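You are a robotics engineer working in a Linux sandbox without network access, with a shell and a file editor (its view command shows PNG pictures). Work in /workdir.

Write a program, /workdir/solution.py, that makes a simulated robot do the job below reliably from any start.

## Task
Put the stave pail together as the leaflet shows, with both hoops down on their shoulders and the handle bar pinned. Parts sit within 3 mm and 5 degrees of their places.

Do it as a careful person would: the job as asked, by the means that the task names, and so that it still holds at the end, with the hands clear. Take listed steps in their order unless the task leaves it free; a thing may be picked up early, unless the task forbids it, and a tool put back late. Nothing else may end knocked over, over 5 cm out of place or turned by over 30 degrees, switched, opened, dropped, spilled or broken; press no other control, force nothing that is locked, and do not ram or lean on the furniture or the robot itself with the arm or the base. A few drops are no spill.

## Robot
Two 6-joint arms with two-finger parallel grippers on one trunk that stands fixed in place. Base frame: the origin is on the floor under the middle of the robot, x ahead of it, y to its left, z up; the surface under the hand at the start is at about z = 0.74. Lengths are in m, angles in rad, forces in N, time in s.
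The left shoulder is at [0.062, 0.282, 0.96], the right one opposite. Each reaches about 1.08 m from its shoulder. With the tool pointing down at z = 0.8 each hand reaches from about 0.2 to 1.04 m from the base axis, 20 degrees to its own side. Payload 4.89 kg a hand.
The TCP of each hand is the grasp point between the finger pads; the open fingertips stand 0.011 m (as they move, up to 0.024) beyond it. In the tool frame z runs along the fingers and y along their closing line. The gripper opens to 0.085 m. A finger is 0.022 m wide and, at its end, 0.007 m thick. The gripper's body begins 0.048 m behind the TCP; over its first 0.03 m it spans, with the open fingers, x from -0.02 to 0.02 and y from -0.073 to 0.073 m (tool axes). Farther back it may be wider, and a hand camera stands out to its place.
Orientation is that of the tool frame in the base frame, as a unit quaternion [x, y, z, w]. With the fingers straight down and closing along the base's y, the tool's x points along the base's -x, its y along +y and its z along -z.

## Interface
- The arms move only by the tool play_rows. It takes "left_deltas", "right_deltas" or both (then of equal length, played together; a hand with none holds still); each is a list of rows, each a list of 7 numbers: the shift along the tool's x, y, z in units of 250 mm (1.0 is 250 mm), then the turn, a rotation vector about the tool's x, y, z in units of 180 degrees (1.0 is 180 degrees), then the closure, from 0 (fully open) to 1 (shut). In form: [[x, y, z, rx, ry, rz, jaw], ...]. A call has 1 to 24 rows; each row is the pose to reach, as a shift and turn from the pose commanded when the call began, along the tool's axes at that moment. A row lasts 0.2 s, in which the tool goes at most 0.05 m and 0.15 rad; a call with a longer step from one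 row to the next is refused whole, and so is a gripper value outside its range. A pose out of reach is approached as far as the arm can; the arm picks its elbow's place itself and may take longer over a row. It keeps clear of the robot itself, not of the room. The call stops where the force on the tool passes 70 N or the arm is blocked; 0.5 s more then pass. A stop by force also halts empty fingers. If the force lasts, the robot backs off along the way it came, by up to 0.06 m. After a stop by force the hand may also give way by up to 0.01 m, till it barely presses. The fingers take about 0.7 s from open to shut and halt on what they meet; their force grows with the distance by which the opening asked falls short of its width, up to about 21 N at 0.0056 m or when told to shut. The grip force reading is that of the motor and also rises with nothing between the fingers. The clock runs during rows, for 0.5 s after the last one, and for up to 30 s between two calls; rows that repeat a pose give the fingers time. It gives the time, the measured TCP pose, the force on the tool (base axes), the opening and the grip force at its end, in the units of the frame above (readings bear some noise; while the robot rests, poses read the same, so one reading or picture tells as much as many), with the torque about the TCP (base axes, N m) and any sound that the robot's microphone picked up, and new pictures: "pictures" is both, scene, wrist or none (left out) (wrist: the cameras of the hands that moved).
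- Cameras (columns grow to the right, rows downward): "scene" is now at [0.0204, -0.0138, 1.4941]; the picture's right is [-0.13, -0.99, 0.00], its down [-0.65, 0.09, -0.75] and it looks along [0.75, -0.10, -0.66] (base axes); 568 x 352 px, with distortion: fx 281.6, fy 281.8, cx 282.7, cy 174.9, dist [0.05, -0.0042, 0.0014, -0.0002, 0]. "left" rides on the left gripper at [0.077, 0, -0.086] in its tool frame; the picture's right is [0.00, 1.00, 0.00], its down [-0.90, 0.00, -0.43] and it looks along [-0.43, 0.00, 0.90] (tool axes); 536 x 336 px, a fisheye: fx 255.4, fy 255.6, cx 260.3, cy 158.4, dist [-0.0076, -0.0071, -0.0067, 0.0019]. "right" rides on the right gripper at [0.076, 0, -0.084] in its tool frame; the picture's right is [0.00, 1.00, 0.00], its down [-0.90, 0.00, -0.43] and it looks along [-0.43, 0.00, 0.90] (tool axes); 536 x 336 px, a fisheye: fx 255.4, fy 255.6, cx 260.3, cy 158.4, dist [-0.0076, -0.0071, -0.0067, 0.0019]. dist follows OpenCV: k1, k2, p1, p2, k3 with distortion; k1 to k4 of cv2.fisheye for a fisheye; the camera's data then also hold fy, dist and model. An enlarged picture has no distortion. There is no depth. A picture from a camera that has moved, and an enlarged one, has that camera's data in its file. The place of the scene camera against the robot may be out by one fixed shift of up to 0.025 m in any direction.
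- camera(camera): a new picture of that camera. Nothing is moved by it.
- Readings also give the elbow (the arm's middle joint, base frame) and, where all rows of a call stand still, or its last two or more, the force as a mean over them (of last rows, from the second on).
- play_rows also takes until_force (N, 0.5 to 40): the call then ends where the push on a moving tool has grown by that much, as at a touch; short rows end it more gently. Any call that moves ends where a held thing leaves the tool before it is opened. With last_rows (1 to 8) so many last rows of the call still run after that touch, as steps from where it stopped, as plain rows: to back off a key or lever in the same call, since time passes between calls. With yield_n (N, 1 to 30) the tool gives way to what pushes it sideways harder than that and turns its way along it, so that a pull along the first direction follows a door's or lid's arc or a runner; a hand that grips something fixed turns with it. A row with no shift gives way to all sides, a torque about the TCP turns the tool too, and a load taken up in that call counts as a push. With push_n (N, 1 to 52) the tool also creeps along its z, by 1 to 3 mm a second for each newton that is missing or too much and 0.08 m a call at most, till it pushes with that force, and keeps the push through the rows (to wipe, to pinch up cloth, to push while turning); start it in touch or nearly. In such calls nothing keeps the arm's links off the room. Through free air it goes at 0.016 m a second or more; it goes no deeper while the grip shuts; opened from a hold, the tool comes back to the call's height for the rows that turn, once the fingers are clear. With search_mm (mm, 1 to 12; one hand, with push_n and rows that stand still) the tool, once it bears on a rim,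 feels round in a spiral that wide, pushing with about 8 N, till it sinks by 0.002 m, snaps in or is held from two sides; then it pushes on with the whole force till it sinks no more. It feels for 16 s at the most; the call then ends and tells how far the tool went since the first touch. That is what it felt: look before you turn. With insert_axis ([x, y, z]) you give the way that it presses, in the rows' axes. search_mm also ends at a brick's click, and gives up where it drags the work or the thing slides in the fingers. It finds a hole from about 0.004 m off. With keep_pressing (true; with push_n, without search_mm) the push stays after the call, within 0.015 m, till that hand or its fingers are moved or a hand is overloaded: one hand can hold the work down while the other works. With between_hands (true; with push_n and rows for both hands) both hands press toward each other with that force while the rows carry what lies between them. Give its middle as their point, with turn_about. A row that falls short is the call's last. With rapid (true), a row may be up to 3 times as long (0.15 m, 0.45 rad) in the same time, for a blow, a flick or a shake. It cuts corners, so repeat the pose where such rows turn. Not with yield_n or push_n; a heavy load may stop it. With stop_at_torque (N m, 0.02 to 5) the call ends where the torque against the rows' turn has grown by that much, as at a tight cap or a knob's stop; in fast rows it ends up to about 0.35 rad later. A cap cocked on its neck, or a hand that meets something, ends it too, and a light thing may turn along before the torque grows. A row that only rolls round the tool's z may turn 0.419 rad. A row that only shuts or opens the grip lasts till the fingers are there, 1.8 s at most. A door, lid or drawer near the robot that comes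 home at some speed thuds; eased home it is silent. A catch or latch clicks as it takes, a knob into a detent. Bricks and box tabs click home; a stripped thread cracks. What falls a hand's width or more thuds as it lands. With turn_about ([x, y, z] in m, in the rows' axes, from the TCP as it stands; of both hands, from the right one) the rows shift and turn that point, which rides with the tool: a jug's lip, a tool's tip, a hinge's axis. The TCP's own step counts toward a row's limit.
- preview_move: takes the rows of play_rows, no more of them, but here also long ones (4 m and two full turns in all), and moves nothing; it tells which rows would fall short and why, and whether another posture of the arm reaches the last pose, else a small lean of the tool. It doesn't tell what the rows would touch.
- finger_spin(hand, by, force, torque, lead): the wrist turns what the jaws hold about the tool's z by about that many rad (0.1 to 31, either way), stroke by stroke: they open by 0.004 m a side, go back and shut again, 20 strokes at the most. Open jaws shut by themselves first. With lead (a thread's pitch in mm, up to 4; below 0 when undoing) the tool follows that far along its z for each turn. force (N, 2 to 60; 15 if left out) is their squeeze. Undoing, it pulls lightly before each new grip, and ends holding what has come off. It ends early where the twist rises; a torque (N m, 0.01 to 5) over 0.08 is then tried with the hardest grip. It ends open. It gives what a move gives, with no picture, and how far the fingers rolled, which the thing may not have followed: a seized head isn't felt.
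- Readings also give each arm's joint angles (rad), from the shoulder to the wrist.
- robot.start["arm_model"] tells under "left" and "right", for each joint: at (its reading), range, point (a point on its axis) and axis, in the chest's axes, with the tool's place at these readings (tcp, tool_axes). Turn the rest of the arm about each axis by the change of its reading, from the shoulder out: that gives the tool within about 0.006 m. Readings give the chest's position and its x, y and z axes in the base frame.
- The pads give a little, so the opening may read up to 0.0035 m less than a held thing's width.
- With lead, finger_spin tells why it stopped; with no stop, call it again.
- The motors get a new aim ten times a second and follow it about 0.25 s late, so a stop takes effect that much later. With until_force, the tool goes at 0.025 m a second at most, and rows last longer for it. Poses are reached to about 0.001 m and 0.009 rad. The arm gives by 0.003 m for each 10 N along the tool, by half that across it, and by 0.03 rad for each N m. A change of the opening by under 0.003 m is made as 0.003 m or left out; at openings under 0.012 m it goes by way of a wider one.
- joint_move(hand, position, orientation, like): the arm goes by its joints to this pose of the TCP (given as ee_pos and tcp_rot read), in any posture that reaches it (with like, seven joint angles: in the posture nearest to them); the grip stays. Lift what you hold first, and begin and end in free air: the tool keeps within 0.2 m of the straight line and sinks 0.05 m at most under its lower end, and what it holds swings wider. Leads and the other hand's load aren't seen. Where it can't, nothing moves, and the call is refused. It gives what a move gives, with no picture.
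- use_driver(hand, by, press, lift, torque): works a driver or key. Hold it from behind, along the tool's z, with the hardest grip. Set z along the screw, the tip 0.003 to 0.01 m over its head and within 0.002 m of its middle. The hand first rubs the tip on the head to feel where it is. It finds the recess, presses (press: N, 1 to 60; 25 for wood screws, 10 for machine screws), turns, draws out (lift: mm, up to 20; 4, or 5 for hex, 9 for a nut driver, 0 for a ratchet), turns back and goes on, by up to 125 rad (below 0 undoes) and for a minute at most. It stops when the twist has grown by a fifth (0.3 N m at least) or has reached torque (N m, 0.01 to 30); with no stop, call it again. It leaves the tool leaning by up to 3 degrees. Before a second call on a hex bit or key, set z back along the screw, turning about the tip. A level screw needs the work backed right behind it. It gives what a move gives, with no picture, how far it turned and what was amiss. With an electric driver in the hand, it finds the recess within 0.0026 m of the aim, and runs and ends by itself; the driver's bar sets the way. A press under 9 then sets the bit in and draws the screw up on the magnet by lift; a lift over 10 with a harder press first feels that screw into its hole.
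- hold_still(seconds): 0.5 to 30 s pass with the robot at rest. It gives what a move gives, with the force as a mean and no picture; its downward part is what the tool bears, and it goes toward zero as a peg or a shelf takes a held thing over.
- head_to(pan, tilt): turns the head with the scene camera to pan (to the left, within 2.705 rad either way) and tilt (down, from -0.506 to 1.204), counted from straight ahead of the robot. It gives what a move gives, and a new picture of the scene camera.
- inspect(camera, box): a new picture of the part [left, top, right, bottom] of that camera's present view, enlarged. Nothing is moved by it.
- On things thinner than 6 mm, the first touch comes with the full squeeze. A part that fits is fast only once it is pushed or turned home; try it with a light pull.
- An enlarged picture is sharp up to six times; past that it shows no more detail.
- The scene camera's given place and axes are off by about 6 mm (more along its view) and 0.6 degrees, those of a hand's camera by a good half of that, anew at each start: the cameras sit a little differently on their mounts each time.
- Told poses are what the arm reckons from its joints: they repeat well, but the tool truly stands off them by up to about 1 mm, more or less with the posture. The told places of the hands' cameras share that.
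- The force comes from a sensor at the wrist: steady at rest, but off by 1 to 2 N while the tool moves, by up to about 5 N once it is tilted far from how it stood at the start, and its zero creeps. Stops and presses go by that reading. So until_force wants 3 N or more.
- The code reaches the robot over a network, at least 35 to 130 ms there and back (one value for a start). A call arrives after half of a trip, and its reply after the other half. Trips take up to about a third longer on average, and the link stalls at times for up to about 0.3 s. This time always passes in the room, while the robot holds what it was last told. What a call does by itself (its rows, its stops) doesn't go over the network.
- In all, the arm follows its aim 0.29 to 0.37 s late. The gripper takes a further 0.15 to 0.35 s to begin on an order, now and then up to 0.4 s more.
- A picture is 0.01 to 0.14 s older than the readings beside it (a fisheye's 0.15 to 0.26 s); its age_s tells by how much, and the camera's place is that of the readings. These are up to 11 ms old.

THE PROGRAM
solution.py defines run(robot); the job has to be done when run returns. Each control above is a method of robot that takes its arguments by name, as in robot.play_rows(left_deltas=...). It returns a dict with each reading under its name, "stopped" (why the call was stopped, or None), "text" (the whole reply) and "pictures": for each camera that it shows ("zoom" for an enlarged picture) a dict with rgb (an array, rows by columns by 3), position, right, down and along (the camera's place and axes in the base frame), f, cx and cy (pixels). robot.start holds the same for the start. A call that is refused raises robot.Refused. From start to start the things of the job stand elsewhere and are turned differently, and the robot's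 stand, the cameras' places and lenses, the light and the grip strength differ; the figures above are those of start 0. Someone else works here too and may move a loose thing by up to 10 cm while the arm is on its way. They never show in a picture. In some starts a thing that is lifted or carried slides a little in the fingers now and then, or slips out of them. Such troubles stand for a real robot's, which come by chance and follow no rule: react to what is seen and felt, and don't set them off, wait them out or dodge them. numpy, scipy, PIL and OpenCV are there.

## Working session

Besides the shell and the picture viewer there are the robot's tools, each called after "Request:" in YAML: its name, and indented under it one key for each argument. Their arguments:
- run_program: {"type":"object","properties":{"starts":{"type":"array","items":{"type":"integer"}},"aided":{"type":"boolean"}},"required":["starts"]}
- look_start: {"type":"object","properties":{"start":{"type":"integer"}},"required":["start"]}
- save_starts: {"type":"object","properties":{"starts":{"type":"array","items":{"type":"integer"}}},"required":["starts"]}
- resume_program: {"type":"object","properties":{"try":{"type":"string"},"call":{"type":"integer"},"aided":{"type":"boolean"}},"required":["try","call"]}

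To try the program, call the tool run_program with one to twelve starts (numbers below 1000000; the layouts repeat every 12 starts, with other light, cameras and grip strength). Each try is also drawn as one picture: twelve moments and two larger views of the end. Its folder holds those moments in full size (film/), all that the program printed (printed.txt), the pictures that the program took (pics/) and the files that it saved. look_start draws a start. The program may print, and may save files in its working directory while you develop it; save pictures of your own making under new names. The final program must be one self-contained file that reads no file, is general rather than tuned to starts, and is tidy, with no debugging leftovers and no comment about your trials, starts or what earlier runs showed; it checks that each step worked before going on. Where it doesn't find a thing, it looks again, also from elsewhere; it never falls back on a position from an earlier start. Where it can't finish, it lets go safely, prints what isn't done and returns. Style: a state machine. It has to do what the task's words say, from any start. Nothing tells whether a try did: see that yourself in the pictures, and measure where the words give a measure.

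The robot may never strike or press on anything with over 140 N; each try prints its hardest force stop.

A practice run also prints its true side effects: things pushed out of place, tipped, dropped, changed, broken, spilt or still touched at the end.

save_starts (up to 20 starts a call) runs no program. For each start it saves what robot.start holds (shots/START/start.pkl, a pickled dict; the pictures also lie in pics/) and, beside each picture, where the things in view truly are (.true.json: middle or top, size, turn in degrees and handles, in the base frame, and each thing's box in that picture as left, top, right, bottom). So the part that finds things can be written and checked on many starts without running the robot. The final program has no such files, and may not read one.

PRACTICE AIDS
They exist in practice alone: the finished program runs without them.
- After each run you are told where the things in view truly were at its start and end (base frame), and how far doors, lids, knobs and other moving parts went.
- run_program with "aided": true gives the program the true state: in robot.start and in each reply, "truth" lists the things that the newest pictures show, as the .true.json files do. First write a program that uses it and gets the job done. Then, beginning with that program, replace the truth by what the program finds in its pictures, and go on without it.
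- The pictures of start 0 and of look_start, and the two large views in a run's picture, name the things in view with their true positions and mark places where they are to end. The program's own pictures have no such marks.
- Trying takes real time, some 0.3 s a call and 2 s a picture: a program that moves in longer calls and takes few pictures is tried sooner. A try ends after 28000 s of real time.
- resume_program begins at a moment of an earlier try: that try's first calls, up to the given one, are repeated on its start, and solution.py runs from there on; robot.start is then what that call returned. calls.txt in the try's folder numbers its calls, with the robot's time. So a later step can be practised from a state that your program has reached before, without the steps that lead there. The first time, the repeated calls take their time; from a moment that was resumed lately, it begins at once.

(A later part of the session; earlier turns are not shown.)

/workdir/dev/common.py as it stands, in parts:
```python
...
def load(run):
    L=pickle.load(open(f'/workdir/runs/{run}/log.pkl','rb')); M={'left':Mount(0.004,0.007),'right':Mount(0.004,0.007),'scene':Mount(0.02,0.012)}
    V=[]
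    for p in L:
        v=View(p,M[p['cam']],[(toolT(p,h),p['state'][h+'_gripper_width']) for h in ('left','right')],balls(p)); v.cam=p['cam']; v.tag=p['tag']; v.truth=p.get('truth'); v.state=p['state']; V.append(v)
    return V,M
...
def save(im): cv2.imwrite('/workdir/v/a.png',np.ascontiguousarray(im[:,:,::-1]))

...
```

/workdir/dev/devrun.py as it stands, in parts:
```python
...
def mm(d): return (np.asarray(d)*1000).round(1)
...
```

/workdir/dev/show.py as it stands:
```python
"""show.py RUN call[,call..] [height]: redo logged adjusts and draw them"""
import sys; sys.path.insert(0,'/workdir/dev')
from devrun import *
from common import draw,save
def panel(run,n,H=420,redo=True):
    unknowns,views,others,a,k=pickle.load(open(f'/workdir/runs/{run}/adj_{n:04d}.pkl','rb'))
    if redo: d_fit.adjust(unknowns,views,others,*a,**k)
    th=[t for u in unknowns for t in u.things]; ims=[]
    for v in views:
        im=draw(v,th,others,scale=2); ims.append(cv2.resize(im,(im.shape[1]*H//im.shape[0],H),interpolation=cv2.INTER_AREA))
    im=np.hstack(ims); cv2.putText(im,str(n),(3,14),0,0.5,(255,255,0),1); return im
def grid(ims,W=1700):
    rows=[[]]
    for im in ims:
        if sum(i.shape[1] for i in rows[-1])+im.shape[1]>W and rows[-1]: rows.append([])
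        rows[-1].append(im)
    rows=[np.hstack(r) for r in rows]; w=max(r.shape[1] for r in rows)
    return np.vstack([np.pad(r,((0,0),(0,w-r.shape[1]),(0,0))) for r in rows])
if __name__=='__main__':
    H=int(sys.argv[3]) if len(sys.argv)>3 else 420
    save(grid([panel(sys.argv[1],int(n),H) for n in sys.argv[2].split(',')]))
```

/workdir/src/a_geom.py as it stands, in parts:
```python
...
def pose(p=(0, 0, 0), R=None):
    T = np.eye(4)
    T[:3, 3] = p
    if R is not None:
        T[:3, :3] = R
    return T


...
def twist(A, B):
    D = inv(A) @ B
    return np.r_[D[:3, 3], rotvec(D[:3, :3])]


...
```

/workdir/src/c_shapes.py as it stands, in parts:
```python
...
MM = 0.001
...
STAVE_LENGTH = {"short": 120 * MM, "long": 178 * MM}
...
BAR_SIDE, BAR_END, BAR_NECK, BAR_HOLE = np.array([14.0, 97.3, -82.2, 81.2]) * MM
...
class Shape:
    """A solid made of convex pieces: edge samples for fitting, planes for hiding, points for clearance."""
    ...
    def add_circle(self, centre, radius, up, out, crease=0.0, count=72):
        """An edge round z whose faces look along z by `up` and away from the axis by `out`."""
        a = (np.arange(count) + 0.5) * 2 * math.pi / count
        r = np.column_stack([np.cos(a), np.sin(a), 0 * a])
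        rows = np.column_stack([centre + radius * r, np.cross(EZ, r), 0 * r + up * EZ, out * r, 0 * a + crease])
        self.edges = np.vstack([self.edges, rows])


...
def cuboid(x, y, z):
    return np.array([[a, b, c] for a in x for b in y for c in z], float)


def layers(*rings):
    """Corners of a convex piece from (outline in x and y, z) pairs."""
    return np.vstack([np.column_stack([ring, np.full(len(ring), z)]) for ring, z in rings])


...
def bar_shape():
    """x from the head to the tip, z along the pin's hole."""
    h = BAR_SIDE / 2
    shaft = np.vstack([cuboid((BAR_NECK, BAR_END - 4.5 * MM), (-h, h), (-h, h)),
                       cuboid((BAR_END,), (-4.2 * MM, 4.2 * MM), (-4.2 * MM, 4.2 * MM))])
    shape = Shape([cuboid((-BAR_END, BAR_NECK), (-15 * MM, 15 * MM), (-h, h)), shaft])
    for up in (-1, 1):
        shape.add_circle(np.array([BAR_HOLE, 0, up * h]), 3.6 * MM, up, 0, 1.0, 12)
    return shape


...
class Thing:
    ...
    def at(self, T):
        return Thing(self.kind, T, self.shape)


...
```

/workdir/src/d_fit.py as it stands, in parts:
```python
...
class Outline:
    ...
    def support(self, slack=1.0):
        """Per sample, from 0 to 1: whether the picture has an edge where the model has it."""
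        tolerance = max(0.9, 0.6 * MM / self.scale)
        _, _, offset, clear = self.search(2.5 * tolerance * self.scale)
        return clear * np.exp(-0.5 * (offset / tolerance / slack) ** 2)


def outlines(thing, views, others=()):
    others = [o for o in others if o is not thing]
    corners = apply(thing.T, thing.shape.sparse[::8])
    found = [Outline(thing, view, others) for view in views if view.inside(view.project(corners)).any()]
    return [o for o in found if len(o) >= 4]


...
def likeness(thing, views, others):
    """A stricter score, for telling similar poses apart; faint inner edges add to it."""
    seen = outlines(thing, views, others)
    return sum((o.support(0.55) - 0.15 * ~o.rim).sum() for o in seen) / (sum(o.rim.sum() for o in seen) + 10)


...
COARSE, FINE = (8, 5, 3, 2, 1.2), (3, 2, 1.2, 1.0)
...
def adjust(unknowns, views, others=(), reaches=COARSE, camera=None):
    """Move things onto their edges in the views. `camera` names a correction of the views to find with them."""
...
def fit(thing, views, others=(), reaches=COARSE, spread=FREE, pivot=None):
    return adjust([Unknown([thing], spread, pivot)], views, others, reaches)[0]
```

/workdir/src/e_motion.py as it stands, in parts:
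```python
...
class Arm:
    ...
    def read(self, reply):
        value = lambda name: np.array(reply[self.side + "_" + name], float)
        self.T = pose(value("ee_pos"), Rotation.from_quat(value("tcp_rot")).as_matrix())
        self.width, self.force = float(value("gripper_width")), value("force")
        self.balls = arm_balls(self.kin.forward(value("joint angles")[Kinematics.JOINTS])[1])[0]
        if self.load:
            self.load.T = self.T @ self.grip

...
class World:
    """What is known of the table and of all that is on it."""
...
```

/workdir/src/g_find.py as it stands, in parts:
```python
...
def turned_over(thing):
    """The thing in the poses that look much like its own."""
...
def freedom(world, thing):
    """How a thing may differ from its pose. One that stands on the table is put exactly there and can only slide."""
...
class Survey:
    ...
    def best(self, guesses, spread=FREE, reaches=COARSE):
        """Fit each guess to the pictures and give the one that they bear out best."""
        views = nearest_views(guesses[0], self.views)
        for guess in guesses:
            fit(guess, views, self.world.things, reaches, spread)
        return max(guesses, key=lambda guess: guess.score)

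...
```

View /workdir/v/a.png

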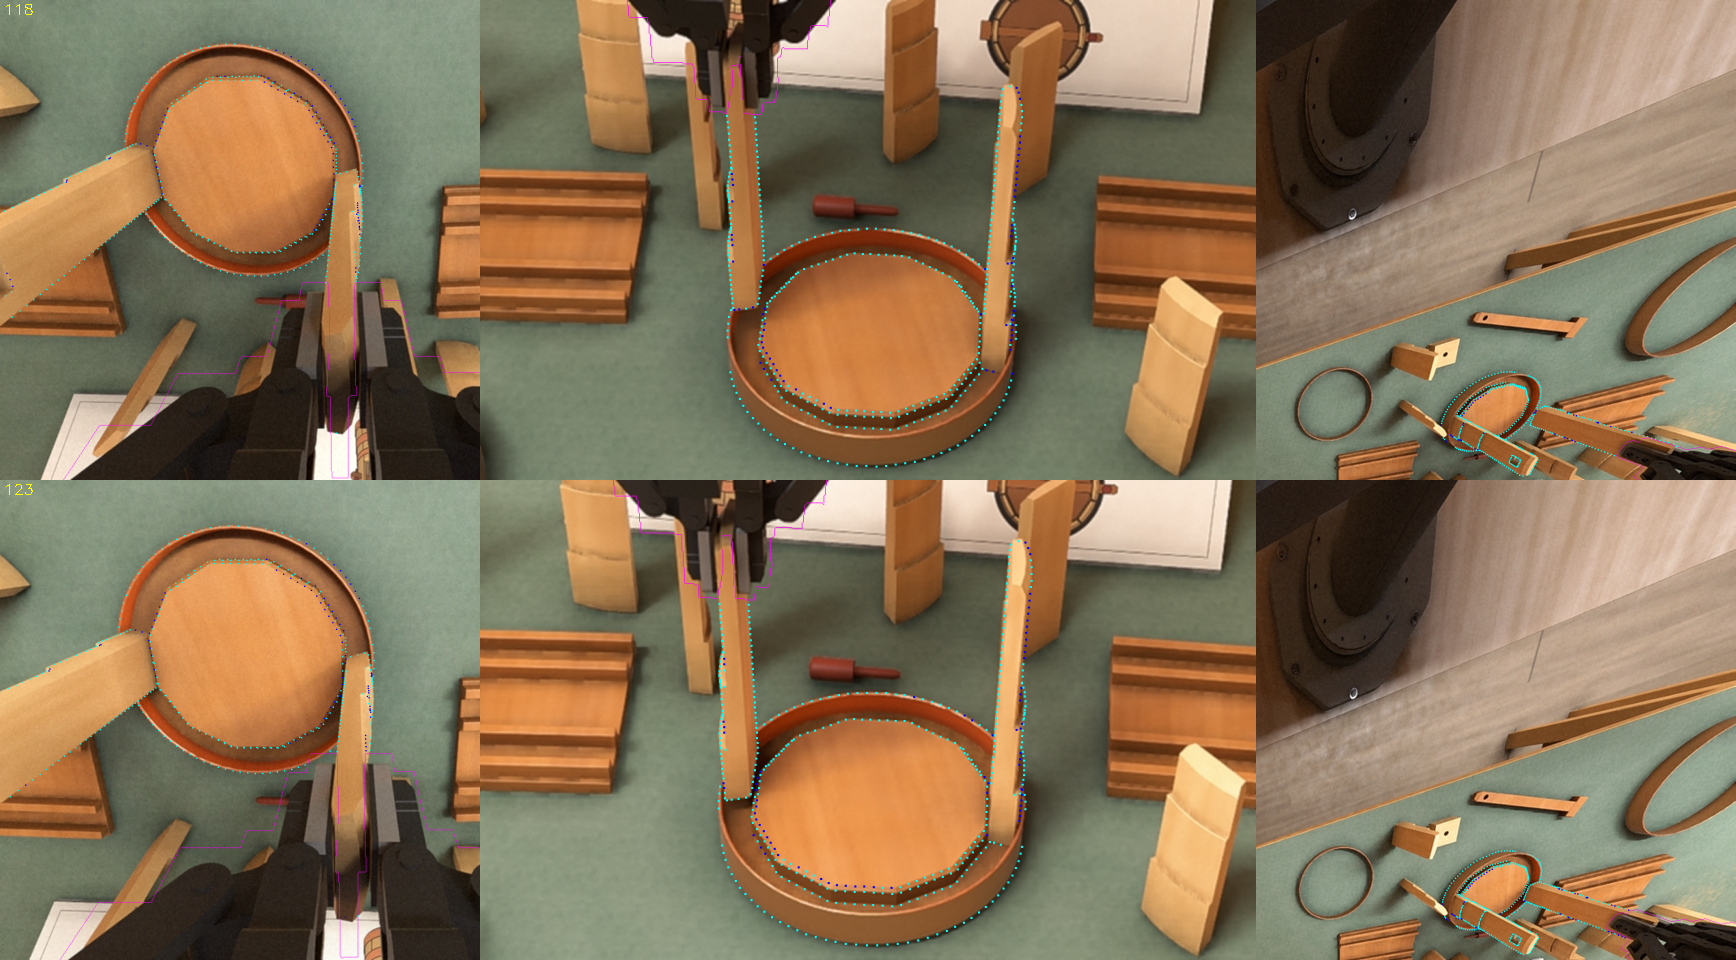

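```bash
cd /workdir/dev; OMP_NUM_THREADS=1 python - <<'E'
from show import *
for run,n in (('027_start22',100),('027_start22',105),('027_start22',114),('027_start22',118),('029_start22',123)):
    unknowns,views,others,a,k=pickle.load(open(f'/workdir/runs/{run}/adj_{n:04d}.pkl','rb'))
    d_fit.adjust(unknowns,views,others,*a,**k)
    t=unknowns[0].things[0]; tool=unknowns[0].start@pose(-0.01*EZ); G=inv(t.T)@tool
    print(n,'tool in stave',mm(G[:3,3]),G[:3,2].round(3),'stave z',t.T[:3,2].round(3),'up in stave',t.T[2,:3].round(3),'w',[round(w*1000,1) for _,w in views[0].hands],round(t.score,2))
# all loads: change of grip between lifts and carry
import re
for run in sorted(glob.glob('/workdir/runs/027_*')):
    out=[];prev=None
    for f in sorted(glob.glob(run+'/ck_*.pkl')):
        job,name=pickle.load(open(f,'rb'))
        arm=job.arm
        if name=='carry': prev=arm.grip
        if name in('set_stave','lay_hoop','thread_bar','set_pin') and prev is not None:
            d=mm(twist(inv(prev),inv(arm.grip))); out.append(f'{arm.load.kind[0]}{int(f[-8:-4])}:{np.linalg.norm(d[:3]):.1f}/{d[4]:.0f}')
    print(run[-7:],' '.join(out))
E
sed -n 100,122p ../runs/027_start22/calls.txt | tr '\n' ';'
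```

```text
100 tool in stave [ -0.1  -9.7 105. ] [ 0.004  0.966 -0.257] stave z [-0.646  0.759  0.082] up in stave [-0.06  -0.995  0.082] w [19.5, 38.1] 0.9
105 tool in stave [  0.  -10.6 104.9] [-0.007  0.968 -0.252] stave z [-0.518  0.501  0.693] up in stave [-0.18  -0.698  0.693] w [30.4, 38.1] 0.86
114 tool in stave [  0.9   3.5 165.8] [ 0.001  0.002 -1.   ] stave z [-0.516  0.5    0.695] up in stave [-0.184 -0.695  0.695] w [10.5, 50.8] 0.8
118 tool in stave [  0.4   4.9 167.2] [-0.047 -0.002 -0.999] stave z [-0.055 -0.002  0.998] up in stave [0.055 0.004 0.998] w [10.5, 50.8] 0.79
123 tool in stave [ -3.1   4.9 168.8] [-0.094 -0.006 -0.996] stave z [-0.049 -0.001  0.999] up in stave [0.049 0.003 0.999] w [10.5, 50.8] 0.78
start14 l81:1.6/-1 l117:1.5/6 s140:1.9/2 s164:1.9/3 s187:0.9/4 s210:1.2/0 s233:1.2/0 s256:0.4/-4 s279:1.5/-3 s314:0.9/-2 s338:1.6/1 s362:1.8/-0 w385:0.8/6 n412:0.8/0 b439:5.2/-8 p479:0.2/-12
start17 l94:1.5/4 l130:1.3/4 s153:0.6/-2 s177:0.9/1 s200:0.5/-1 s224:0.5/2 s246:0.8/1 s267:1.6/-6 s290:0.9/1 s313:3.2/6 s336:1.9/1 s360:0.6/-0 w384:0.5/-4 n412:0.6/-1 b453:0.7/-31
start20 l80:0.4/4 l115:0.8/5 s138:2.4/2 s162:1.0/-2 s185:1.4/4 s208:1.2/0 s232:1.2/-3 s255:1.1/-1 s278:0.5/4 s301:1.3/2 s324:1.5/0 s360:1.0/2 w383:1.0/6 n410:0.9/5 n501:3.0/16 b529:3.3/6 p567:1.2/-27 p664:1.3/10 p825:1.7/0 p1049:1.0/12
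start22 l81:1.5/-4 l118:2.0/47 l209:0.5/0 s231:1.8/30 s255:0.5/2 s279:4.3/38 s302:1.5/2 s325:1.3/0 s348:1.3/-4 s372:5.6/35 s396:1.3/2 s419:0.5/4 s442:0.8/-0 w465:0.4/-0 n492:1.8/3 b519:3.9/3 p559:0.6/10
100 161.6 s inspect;101 165.4 s play_rows;102 169.4 s play_rows;103 169.4 s inspect;104 169.5 s inspect;105 169.5 s inspect;106 171.1 s play_rows;107 173.1 s play_rows;108 174.6 s play_rows;109 176.2 s play_rows;110 177.9 s play_rows;111 183.6 s play_rows;112 183.7 s inspect;113 183.8 s inspect;114 183.8 s inspect;115 189.1 s play_rows;116 189.2 s inspect;117 189.2 s inspect;118 189.3 s inspect;119 190.6 s play_rows;120 192.4 s play_rows;121 194.8 s play_rows;122 194.8 s inspect;
```

```bash
cd /workdir; cat >> src/d_fit.py <<'E'


def slide_along(thing, views, others, reach=10 * MM):
    """Few edges hold a slender thing lengthwise: try all shifts along it and keep the one that they bear out best."""
    start, axis = thing.T, np.eye(3)[np.argmax(thing.shape.high - thing.shape.low)]
    seen = outlines(thing, views, others)

    def merit(shift):
        thing.T = start @ pose(shift * axis)
        total = sum(o.support(0.7) @ (o.weight * (np.abs(o.edges[:, 3:6] @ axis) < 0.8)) for o in seen)
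        return (total + 3) * (1 - 0.25 * abs(shift) / reach)

    thing.T = start @ pose(max(np.linspace(-reach, reach, 29), key=merit) * axis)
E
cd dev; cat > t23.py <<'E'
from show import *
import re
for run in sorted(glob.glob('/workdir/runs/027_*')):
    out=[]
    for f in sorted(glob.glob(run+'/adj_*.pkl')):
        unknowns,views,others,a,k=pickle.load(open(f,'rb'))
        ts=[t for u in unknowns for t in u.things if t.kind=='bar' or (t is unknowns[0].things[0] and len(unknowns)<4 and t.kind in SLENDER)]
        if not ts or int(f[-8:-4])>760: continue
        d_fit.adjust(unknowns,views,others,*a,**k)
        for t in ts:
            T0=t.T; t0=time.time(); slide_along(t,views,others); d=mm(twist(T0,t.T)[:3]).sum()
            if abs(d)>1 or t.kind=='bar': out.append(f'{t.kind[0]}{int(f[-8:-4])}:{d:.1f}')
    print(run[-7:],' '.join(out),round(time.time()-t0,2))
E
OMP_NUM_THREADS=1 python t23.py
```

```text
start14 s304:-1.4 b428:0.0 b435:-5.0 b439:0.0 b451:0.0 b461:0.0 b479:-0.7 b483:-0.7 b489:0.0 0.03
start17 b428:0.0 b435:0.0 b440:0.0 b449:0.0 b453:0.0 b465:0.0 b475:0.0 0.03
start20 b517:0.0 b524:0.0 b529:-5.0 b541:-3.6 b551:-5.0 b567:-6.4 b571:-5.0 b664:-6.4 b668:-5.7 0.07
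start22 b508:0.0 b515:0.0 b519:0.0 b531:0.0 b541:0.0 b559:0.0 b563:0.0 b569:0.0 0.03
```

```bash
cd /workdir/dev; OMP_NUM_THREADS=1 python - <<'E'
from show import *
save(grid([panel('027_start20',n,420) for n in (524,529)]+[panel('027_start14',435,420)],1900))
E
```

```text
(no output)
```

View /workdir/v/a.png

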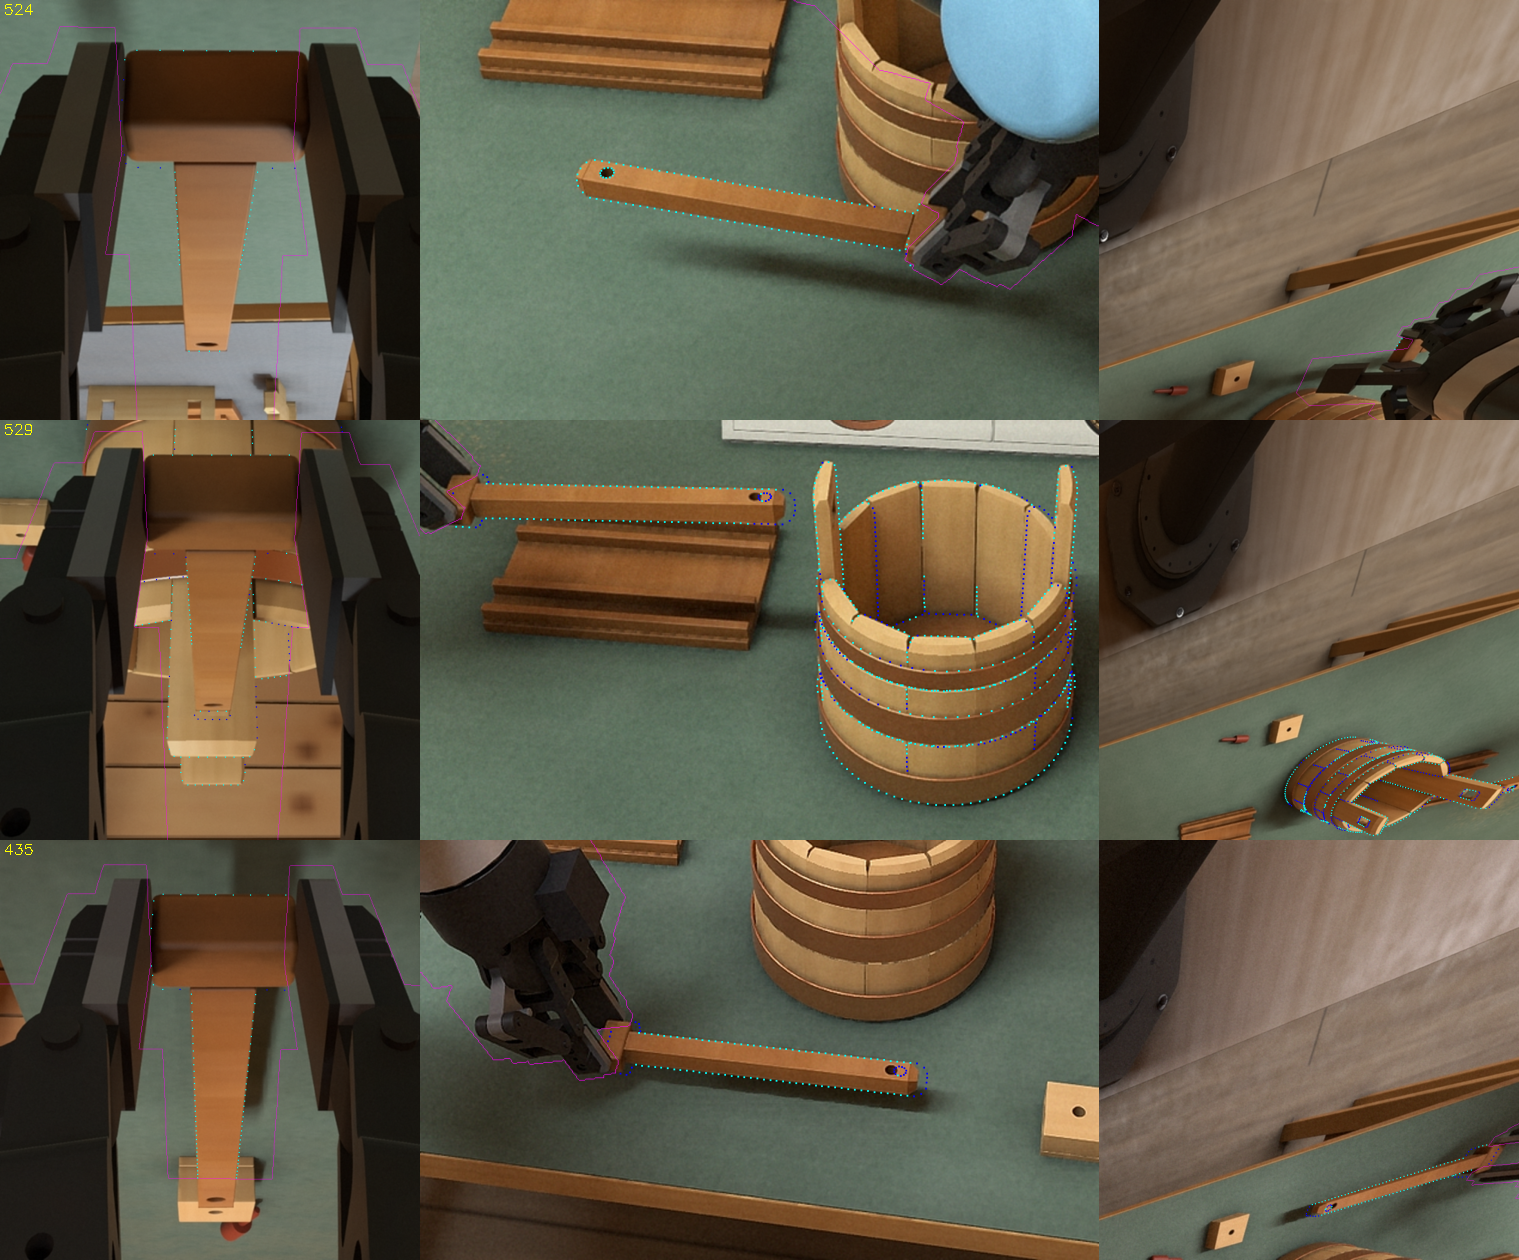

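```bash
cd /workdir; python - <<'E'
s=open('src/c_shapes.py').read()
s=s.replace("""    shape = Shape([cuboid((-BAR_END, BAR_NECK), (-15 * MM, 15 * MM), (-h, h)), shaft])
""","""    shape = Shape([bevelled(cuboid((-BAR_END, BAR_NECK), (-15 * MM, 15 * MM), (-h, h)), 1.5 * MM), shaft])
""")
s=s.replace('''def layers(*rings):''','''def bevelled(corners, bevel):
    inward = bevel * np.sign(corners.mean(0) - corners)
    return np.vstack([corners + inward * (1 - axis) for axis in np.eye(3)])


def layers(*rings):''')
open('src/c_shapes.py','w').write(s)
E
cd dev; cat > t24.py <<'E'
from show import *
# start from the nominal grasp / truth and see where the fit settles, from several lengthwise offsets
for run,ns in (('027_start20',(524,529,541)),('027_start14',(435,439,451)),('027_start17',(435,453,465)),('027_start22',(515,519,531))):
    for n in ns:
        out=[]
        for off in (-6,-3,0,3):
            unknowns,views,others,a,k=pickle.load(open(f'/workdir/runs/{run}/adj_{n:04d}.pkl','rb'))
            t=unknowns[0].things[0]; tool=unknowns[0].start@pose(-0.01*EZ); t.T=t.T@pose(off*MM*EX)
            d_fit.adjust(unknowns,views,others,*a,**k); T0=t.T; G=inv(t.T)@tool; slide_along(t,views,others)
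            out.append(f'{G[0,3]*1000:.1f},{G[2,3]*1000:.1f} s{t.score:.2f} ({twist(T0,t.T)[0]*1000:.1f})')
        print(run[-2:],n,t.kind,' | '.join(out))
E
OMP_NUM_THREADS=1 python t24.py
```

```text
20 524 bar -105.9,20.1 s0.85 (0.0) | -106.1,20.2 s0.85 (0.0) | -106.3,20.4 s0.85 (0.0) | -106.5,20.5 s0.85 (0.0)
20 529 bar -106.5,20.0 s0.78 (0.0) | -107.5,20.5 s0.77 (0.0) | -108.3,20.9 s0.75 (0.0) | -110.4,21.7 s0.69 (-6.4)
20 541 bar -105.2,20.1 s0.83 (0.0) | -106.5,20.5 s0.81 (0.0) | -106.8,20.6 s0.81 (0.0) | -108.6,21.3 s0.76 (-4.3)
14 435 bar -102.9,21.2 s0.91 (0.0) | -103.0,21.2 s0.91 (0.0) | -103.1,21.2 s0.91 (0.0) | -107.0,22.3 s0.76 (-5.0)
14 439 bar -101.6,20.9 s0.85 (0.0) | -101.7,21.0 s0.85 (0.0) | -102.4,20.6 s0.84 (0.0) | -103.7,20.9 s0.80 (-2.1)
14 451 bar -95.7,21.3 s0.77 (0.0) | -98.9,21.2 s0.76 (3.6) | -103.8,20.8 s0.80 (0.0) | -105.2,20.8 s0.79 (-1.4)
17 435 bar 5.5,19.1 s0.61 (5.7) | -0.2,19.3 s0.86 (0.0) | -0.3,19.3 s0.86 (0.0) | -0.3,19.3 s0.86 (0.0)
17 453 bar -98.5,21.1 s0.76 (0.0) | -103.1,20.8 s0.83 (0.0) | -103.9,20.1 s0.83 (0.0) | -104.1,20.2 s0.83 (0.0)
17 465 bar -99.9,21.1 s0.70 (3.6) | -100.8,21.4 s0.74 (0.0) | -104.4,20.4 s0.82 (0.0) | -105.2,20.8 s0.80 (0.0)
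22 515 bar -101.7,21.9 s0.86 (0.0) | -103.5,20.9 s0.87 (0.0) | -103.6,20.9 s0.87 (0.0) | -103.7,20.9 s0.87 (0.0)
22 519 bar -101.0,21.9 s0.86 (0.0) | -101.2,21.9 s0.86 (0.0) | -101.3,21.9 s0.86 (0.0) | -104.0,21.4 s0.83 (-2.1)
22 531 bar -93.8,22.1 s0.73 (0.0) | -94.7,21.9 s0.74 (0.0) | -101.4,21.4 s0.81 (0.0) | -103.4,21.1 s0.81 (-1.4)
```

```bash
cd /workdir; python - <<'E'
import re
s=open('src/d_fit.py').read()
s=s[:s.index('def slide_along')]+'''def fit_lengthwise(thing, views, others, spread, pivot=None):
    """Few edges hold a slender thing lengthwise, so it is fitted from several shifts along it."""
    axis = np.eye(3)[np.argmax(thing.shape.high - thing.shape.low)]
    others = [o for o in others if o is not thing]
    guesses = [thing.at(thing.T @ pose(shift * MM * axis)) for shift in (0, 3.5, -3.5, 7, -7)]
    for guess in guesses:
        fit(guess, views, others, FINE, spread, pivot)
    thing.T = max(guesses, key=lambda guess: likeness(guess, views, others) - gap(guess.T, thing.T)[0]).T
'''
open('src/d_fit.py','w').write(s)
s=open('src/c_shapes.py').read()
s=s.replace("""        shape.add_circle(np.array([BAR_HOLE, 0, up * h]), 3.6 * MM, up, 0, 1.0, 12)
""","""        shape.add_circle(np.array([BAR_HOLE, 0, up * h]), 3.6 * MM, up, 0, 1.0, 24)
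    tip = shape.edges[shape.edges[:, 0] > BAR_END - 4.5 * MM]
    shape.edges = np.vstack([shape.edges, tip, tip])
""")
open('src/c_shapes.py','w').write(s)
E
cd dev; cat > t24.py <<'E'
from show import *
for run,ns in (('027_start20',(524,529,541)),('027_start14',(435,439,451)),('027_start17',(435,453,465)),('027_start22',(515,519,531))):
    for n in ns:
        out=[]
        for off in (-6,-3,0,3,6):
            unknowns,views,others,a,k=pickle.load(open(f'/workdir/runs/{run}/adj_{n:04d}.pkl','rb'))
            u=unknowns[0]; t=u.things[0]; tool=u.start@pose(-0.01*EZ); t.T=t.T@pose(off*MM*EX); t0=time.time()
            fit_lengthwise(t,views,others,u.spread,u.start); dt=time.time()-t0
            d_fit.adjust(unknowns,views,others,FINE,'jitter'); G=inv(t.T)@tool
            out.append(f'{G[0,3]*1000:.1f},{G[2,3]*1000:.1f} s{t.score:.2f}')
        print(run[-2:],n,t.kind,' | '.join(out),round(dt,2))
E
OMP_NUM_THREADS=1 python t24.py
cat > t25.py <<'E'
from show import *
# flip margins at pick time
for run in sorted(glob.glob('/workdir/runs/027_*')):
    out=[]
    for f in sorted(glob.glob(run+'/adj_*.pkl')):
        unknowns,views,others,a,k=pickle.load(open(f,'rb')); t=unknowns[0].things[0]
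        if unknowns[0].spread!=LYING or t.kind not in STAVE_LENGTH: continue
        d_fit.adjust(unknowns,views,others,*a,**k); others=[o for o in others if o is not t]; w=World(); t0=time.time()
        gs=[t.at(t.T)]+turned_over(t)
        for g in gs: fit(g,views,others,COARSE[1:],freedom(w,g))
        L=[likeness(g,views,others) for g in gs]
        out.append(f'{t.kind[0]}{int(f[-8:-4])}:{L[0]:.2f}/{L[0]-max(L[1:]):.2f}')
    print(run[-2:],' '.join(out),round(time.time()-t0,2))
E
OMP_NUM_THREADS=1 python t25.py
```

```text
20 524 bar -106.2,20.3 s0.87 | -106.2,20.3 s0.87 | -106.2,20.3 s0.87 | -106.2,20.3 s0.87 | -106.2,20.3 s0.87 0.12
20 529 bar -104.8,21.5 s0.81 | -104.8,21.5 s0.81 | -104.8,21.5 s0.81 | -107.8,20.6 s0.70 | -107.9,20.7 s0.70 0.16
20 541 bar -104.5,20.6 s0.83 | -104.3,21.2 s0.83 | -104.2,21.3 s0.83 | -104.5,20.0 s0.84 | -104.7,19.9 s0.83 0.17
14 435 bar -102.0,21.7 s0.89 | -102.0,21.7 s0.89 | -102.0,21.7 s0.89 | -102.0,21.7 s0.89 | -103.8,21.9 s0.79 0.14
14 439 bar -101.7,20.9 s0.86 | -101.7,20.9 s0.86 | -101.7,20.9 s0.86 | -101.7,20.9 s0.86 | -101.7,20.9 s0.86 0.22
14 451 bar -103.2,20.5 s0.82 | -102.4,21.1 s0.82 | -102.4,21.1 s0.82 | -103.2,20.5 s0.82 | -103.2,20.5 s0.82 0.21
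17 435 bar -0.2,19.5 s0.86 | -0.2,19.5 s0.86 | -0.2,19.5 s0.86 | -0.2,19.5 s0.86 | -0.2,19.5 s0.86 0.15
17 453 bar -103.7,20.0 s0.84 | -103.7,20.0 s0.84 | -103.7,20.0 s0.84 | -103.7,20.0 s0.84 | -103.7,20.0 s0.84 0.22
17 465 bar -103.9,20.1 s0.84 | -103.9,20.1 s0.84 | -103.9,20.1 s0.84 | -103.9,20.1 s0.84 | -103.9,20.1 s0.84 0.19
22 515 bar -103.0,20.4 s0.88 | -103.0,20.4 s0.88 | -103.0,20.4 s0.88 | -103.0,20.4 s0.88 | -103.0,20.5 s0.88 0.17
22 519 bar -101.3,21.9 s0.87 | -101.3,21.9 s0.87 | -101.3,21.9 s0.87 | -101.3,21.9 s0.87 | -101.3,21.9 s0.87 0.2
22 531 bar -101.4,21.2 s0.83 | -101.4,21.2 s0.83 | -101.4,21.2 s0.83 | -101.4,21.2 s0.83 | -101.5,21.2 s0.83 0.18
14 l70:0.90/0.43 l93:0.92/0.40 s129:0.83/0.43 s152:0.87/0.42 s176:0.78/0.26 s199:0.86/0.33 s222:0.83/0.30 s245:0.87/0.47 s268:0.89/0.38 s304:0.76/0.26 s326:0.83/0.36 s350:0.86/0.31 0.11
17 l70:1.07/0.49 l106:0.97/0.49 s142:0.80/0.32 s166:0.83/0.37 s189:0.79/0.30 s212:0.90/0.43 s235:0.83/0.30 s257:0.84/0.41 s279:0.84/0.42 s302:0.81/0.31 s325:0.75/0.29 s348:0.89/0.40 0.12
20 l69:0.83/0.42 l91:0.94/0.51 s127:0.75/0.35 s151:0.72/0.24 s174:0.87/0.43 s197:0.87/0.33 s220:0.83/0.40 s244:0.83/0.37 s267:0.83/0.42 s290:0.79/0.39 s313:0.73/0.33 s336:0.74/0.36 0.14
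22 l70:0.86/0.44 l93:0.92/0.48 l199:0.85/0.39 s221:0.78/0.27 s243:0.88/0.44 s267:0.83/0.38 s291:0.84/0.37 s314:0.87/0.33 s337:0.91/0.47 s360:0.82/0.36 s384:0.82/0.27 s408:0.83/0.38 s431:0.87/0.48 0.15
```

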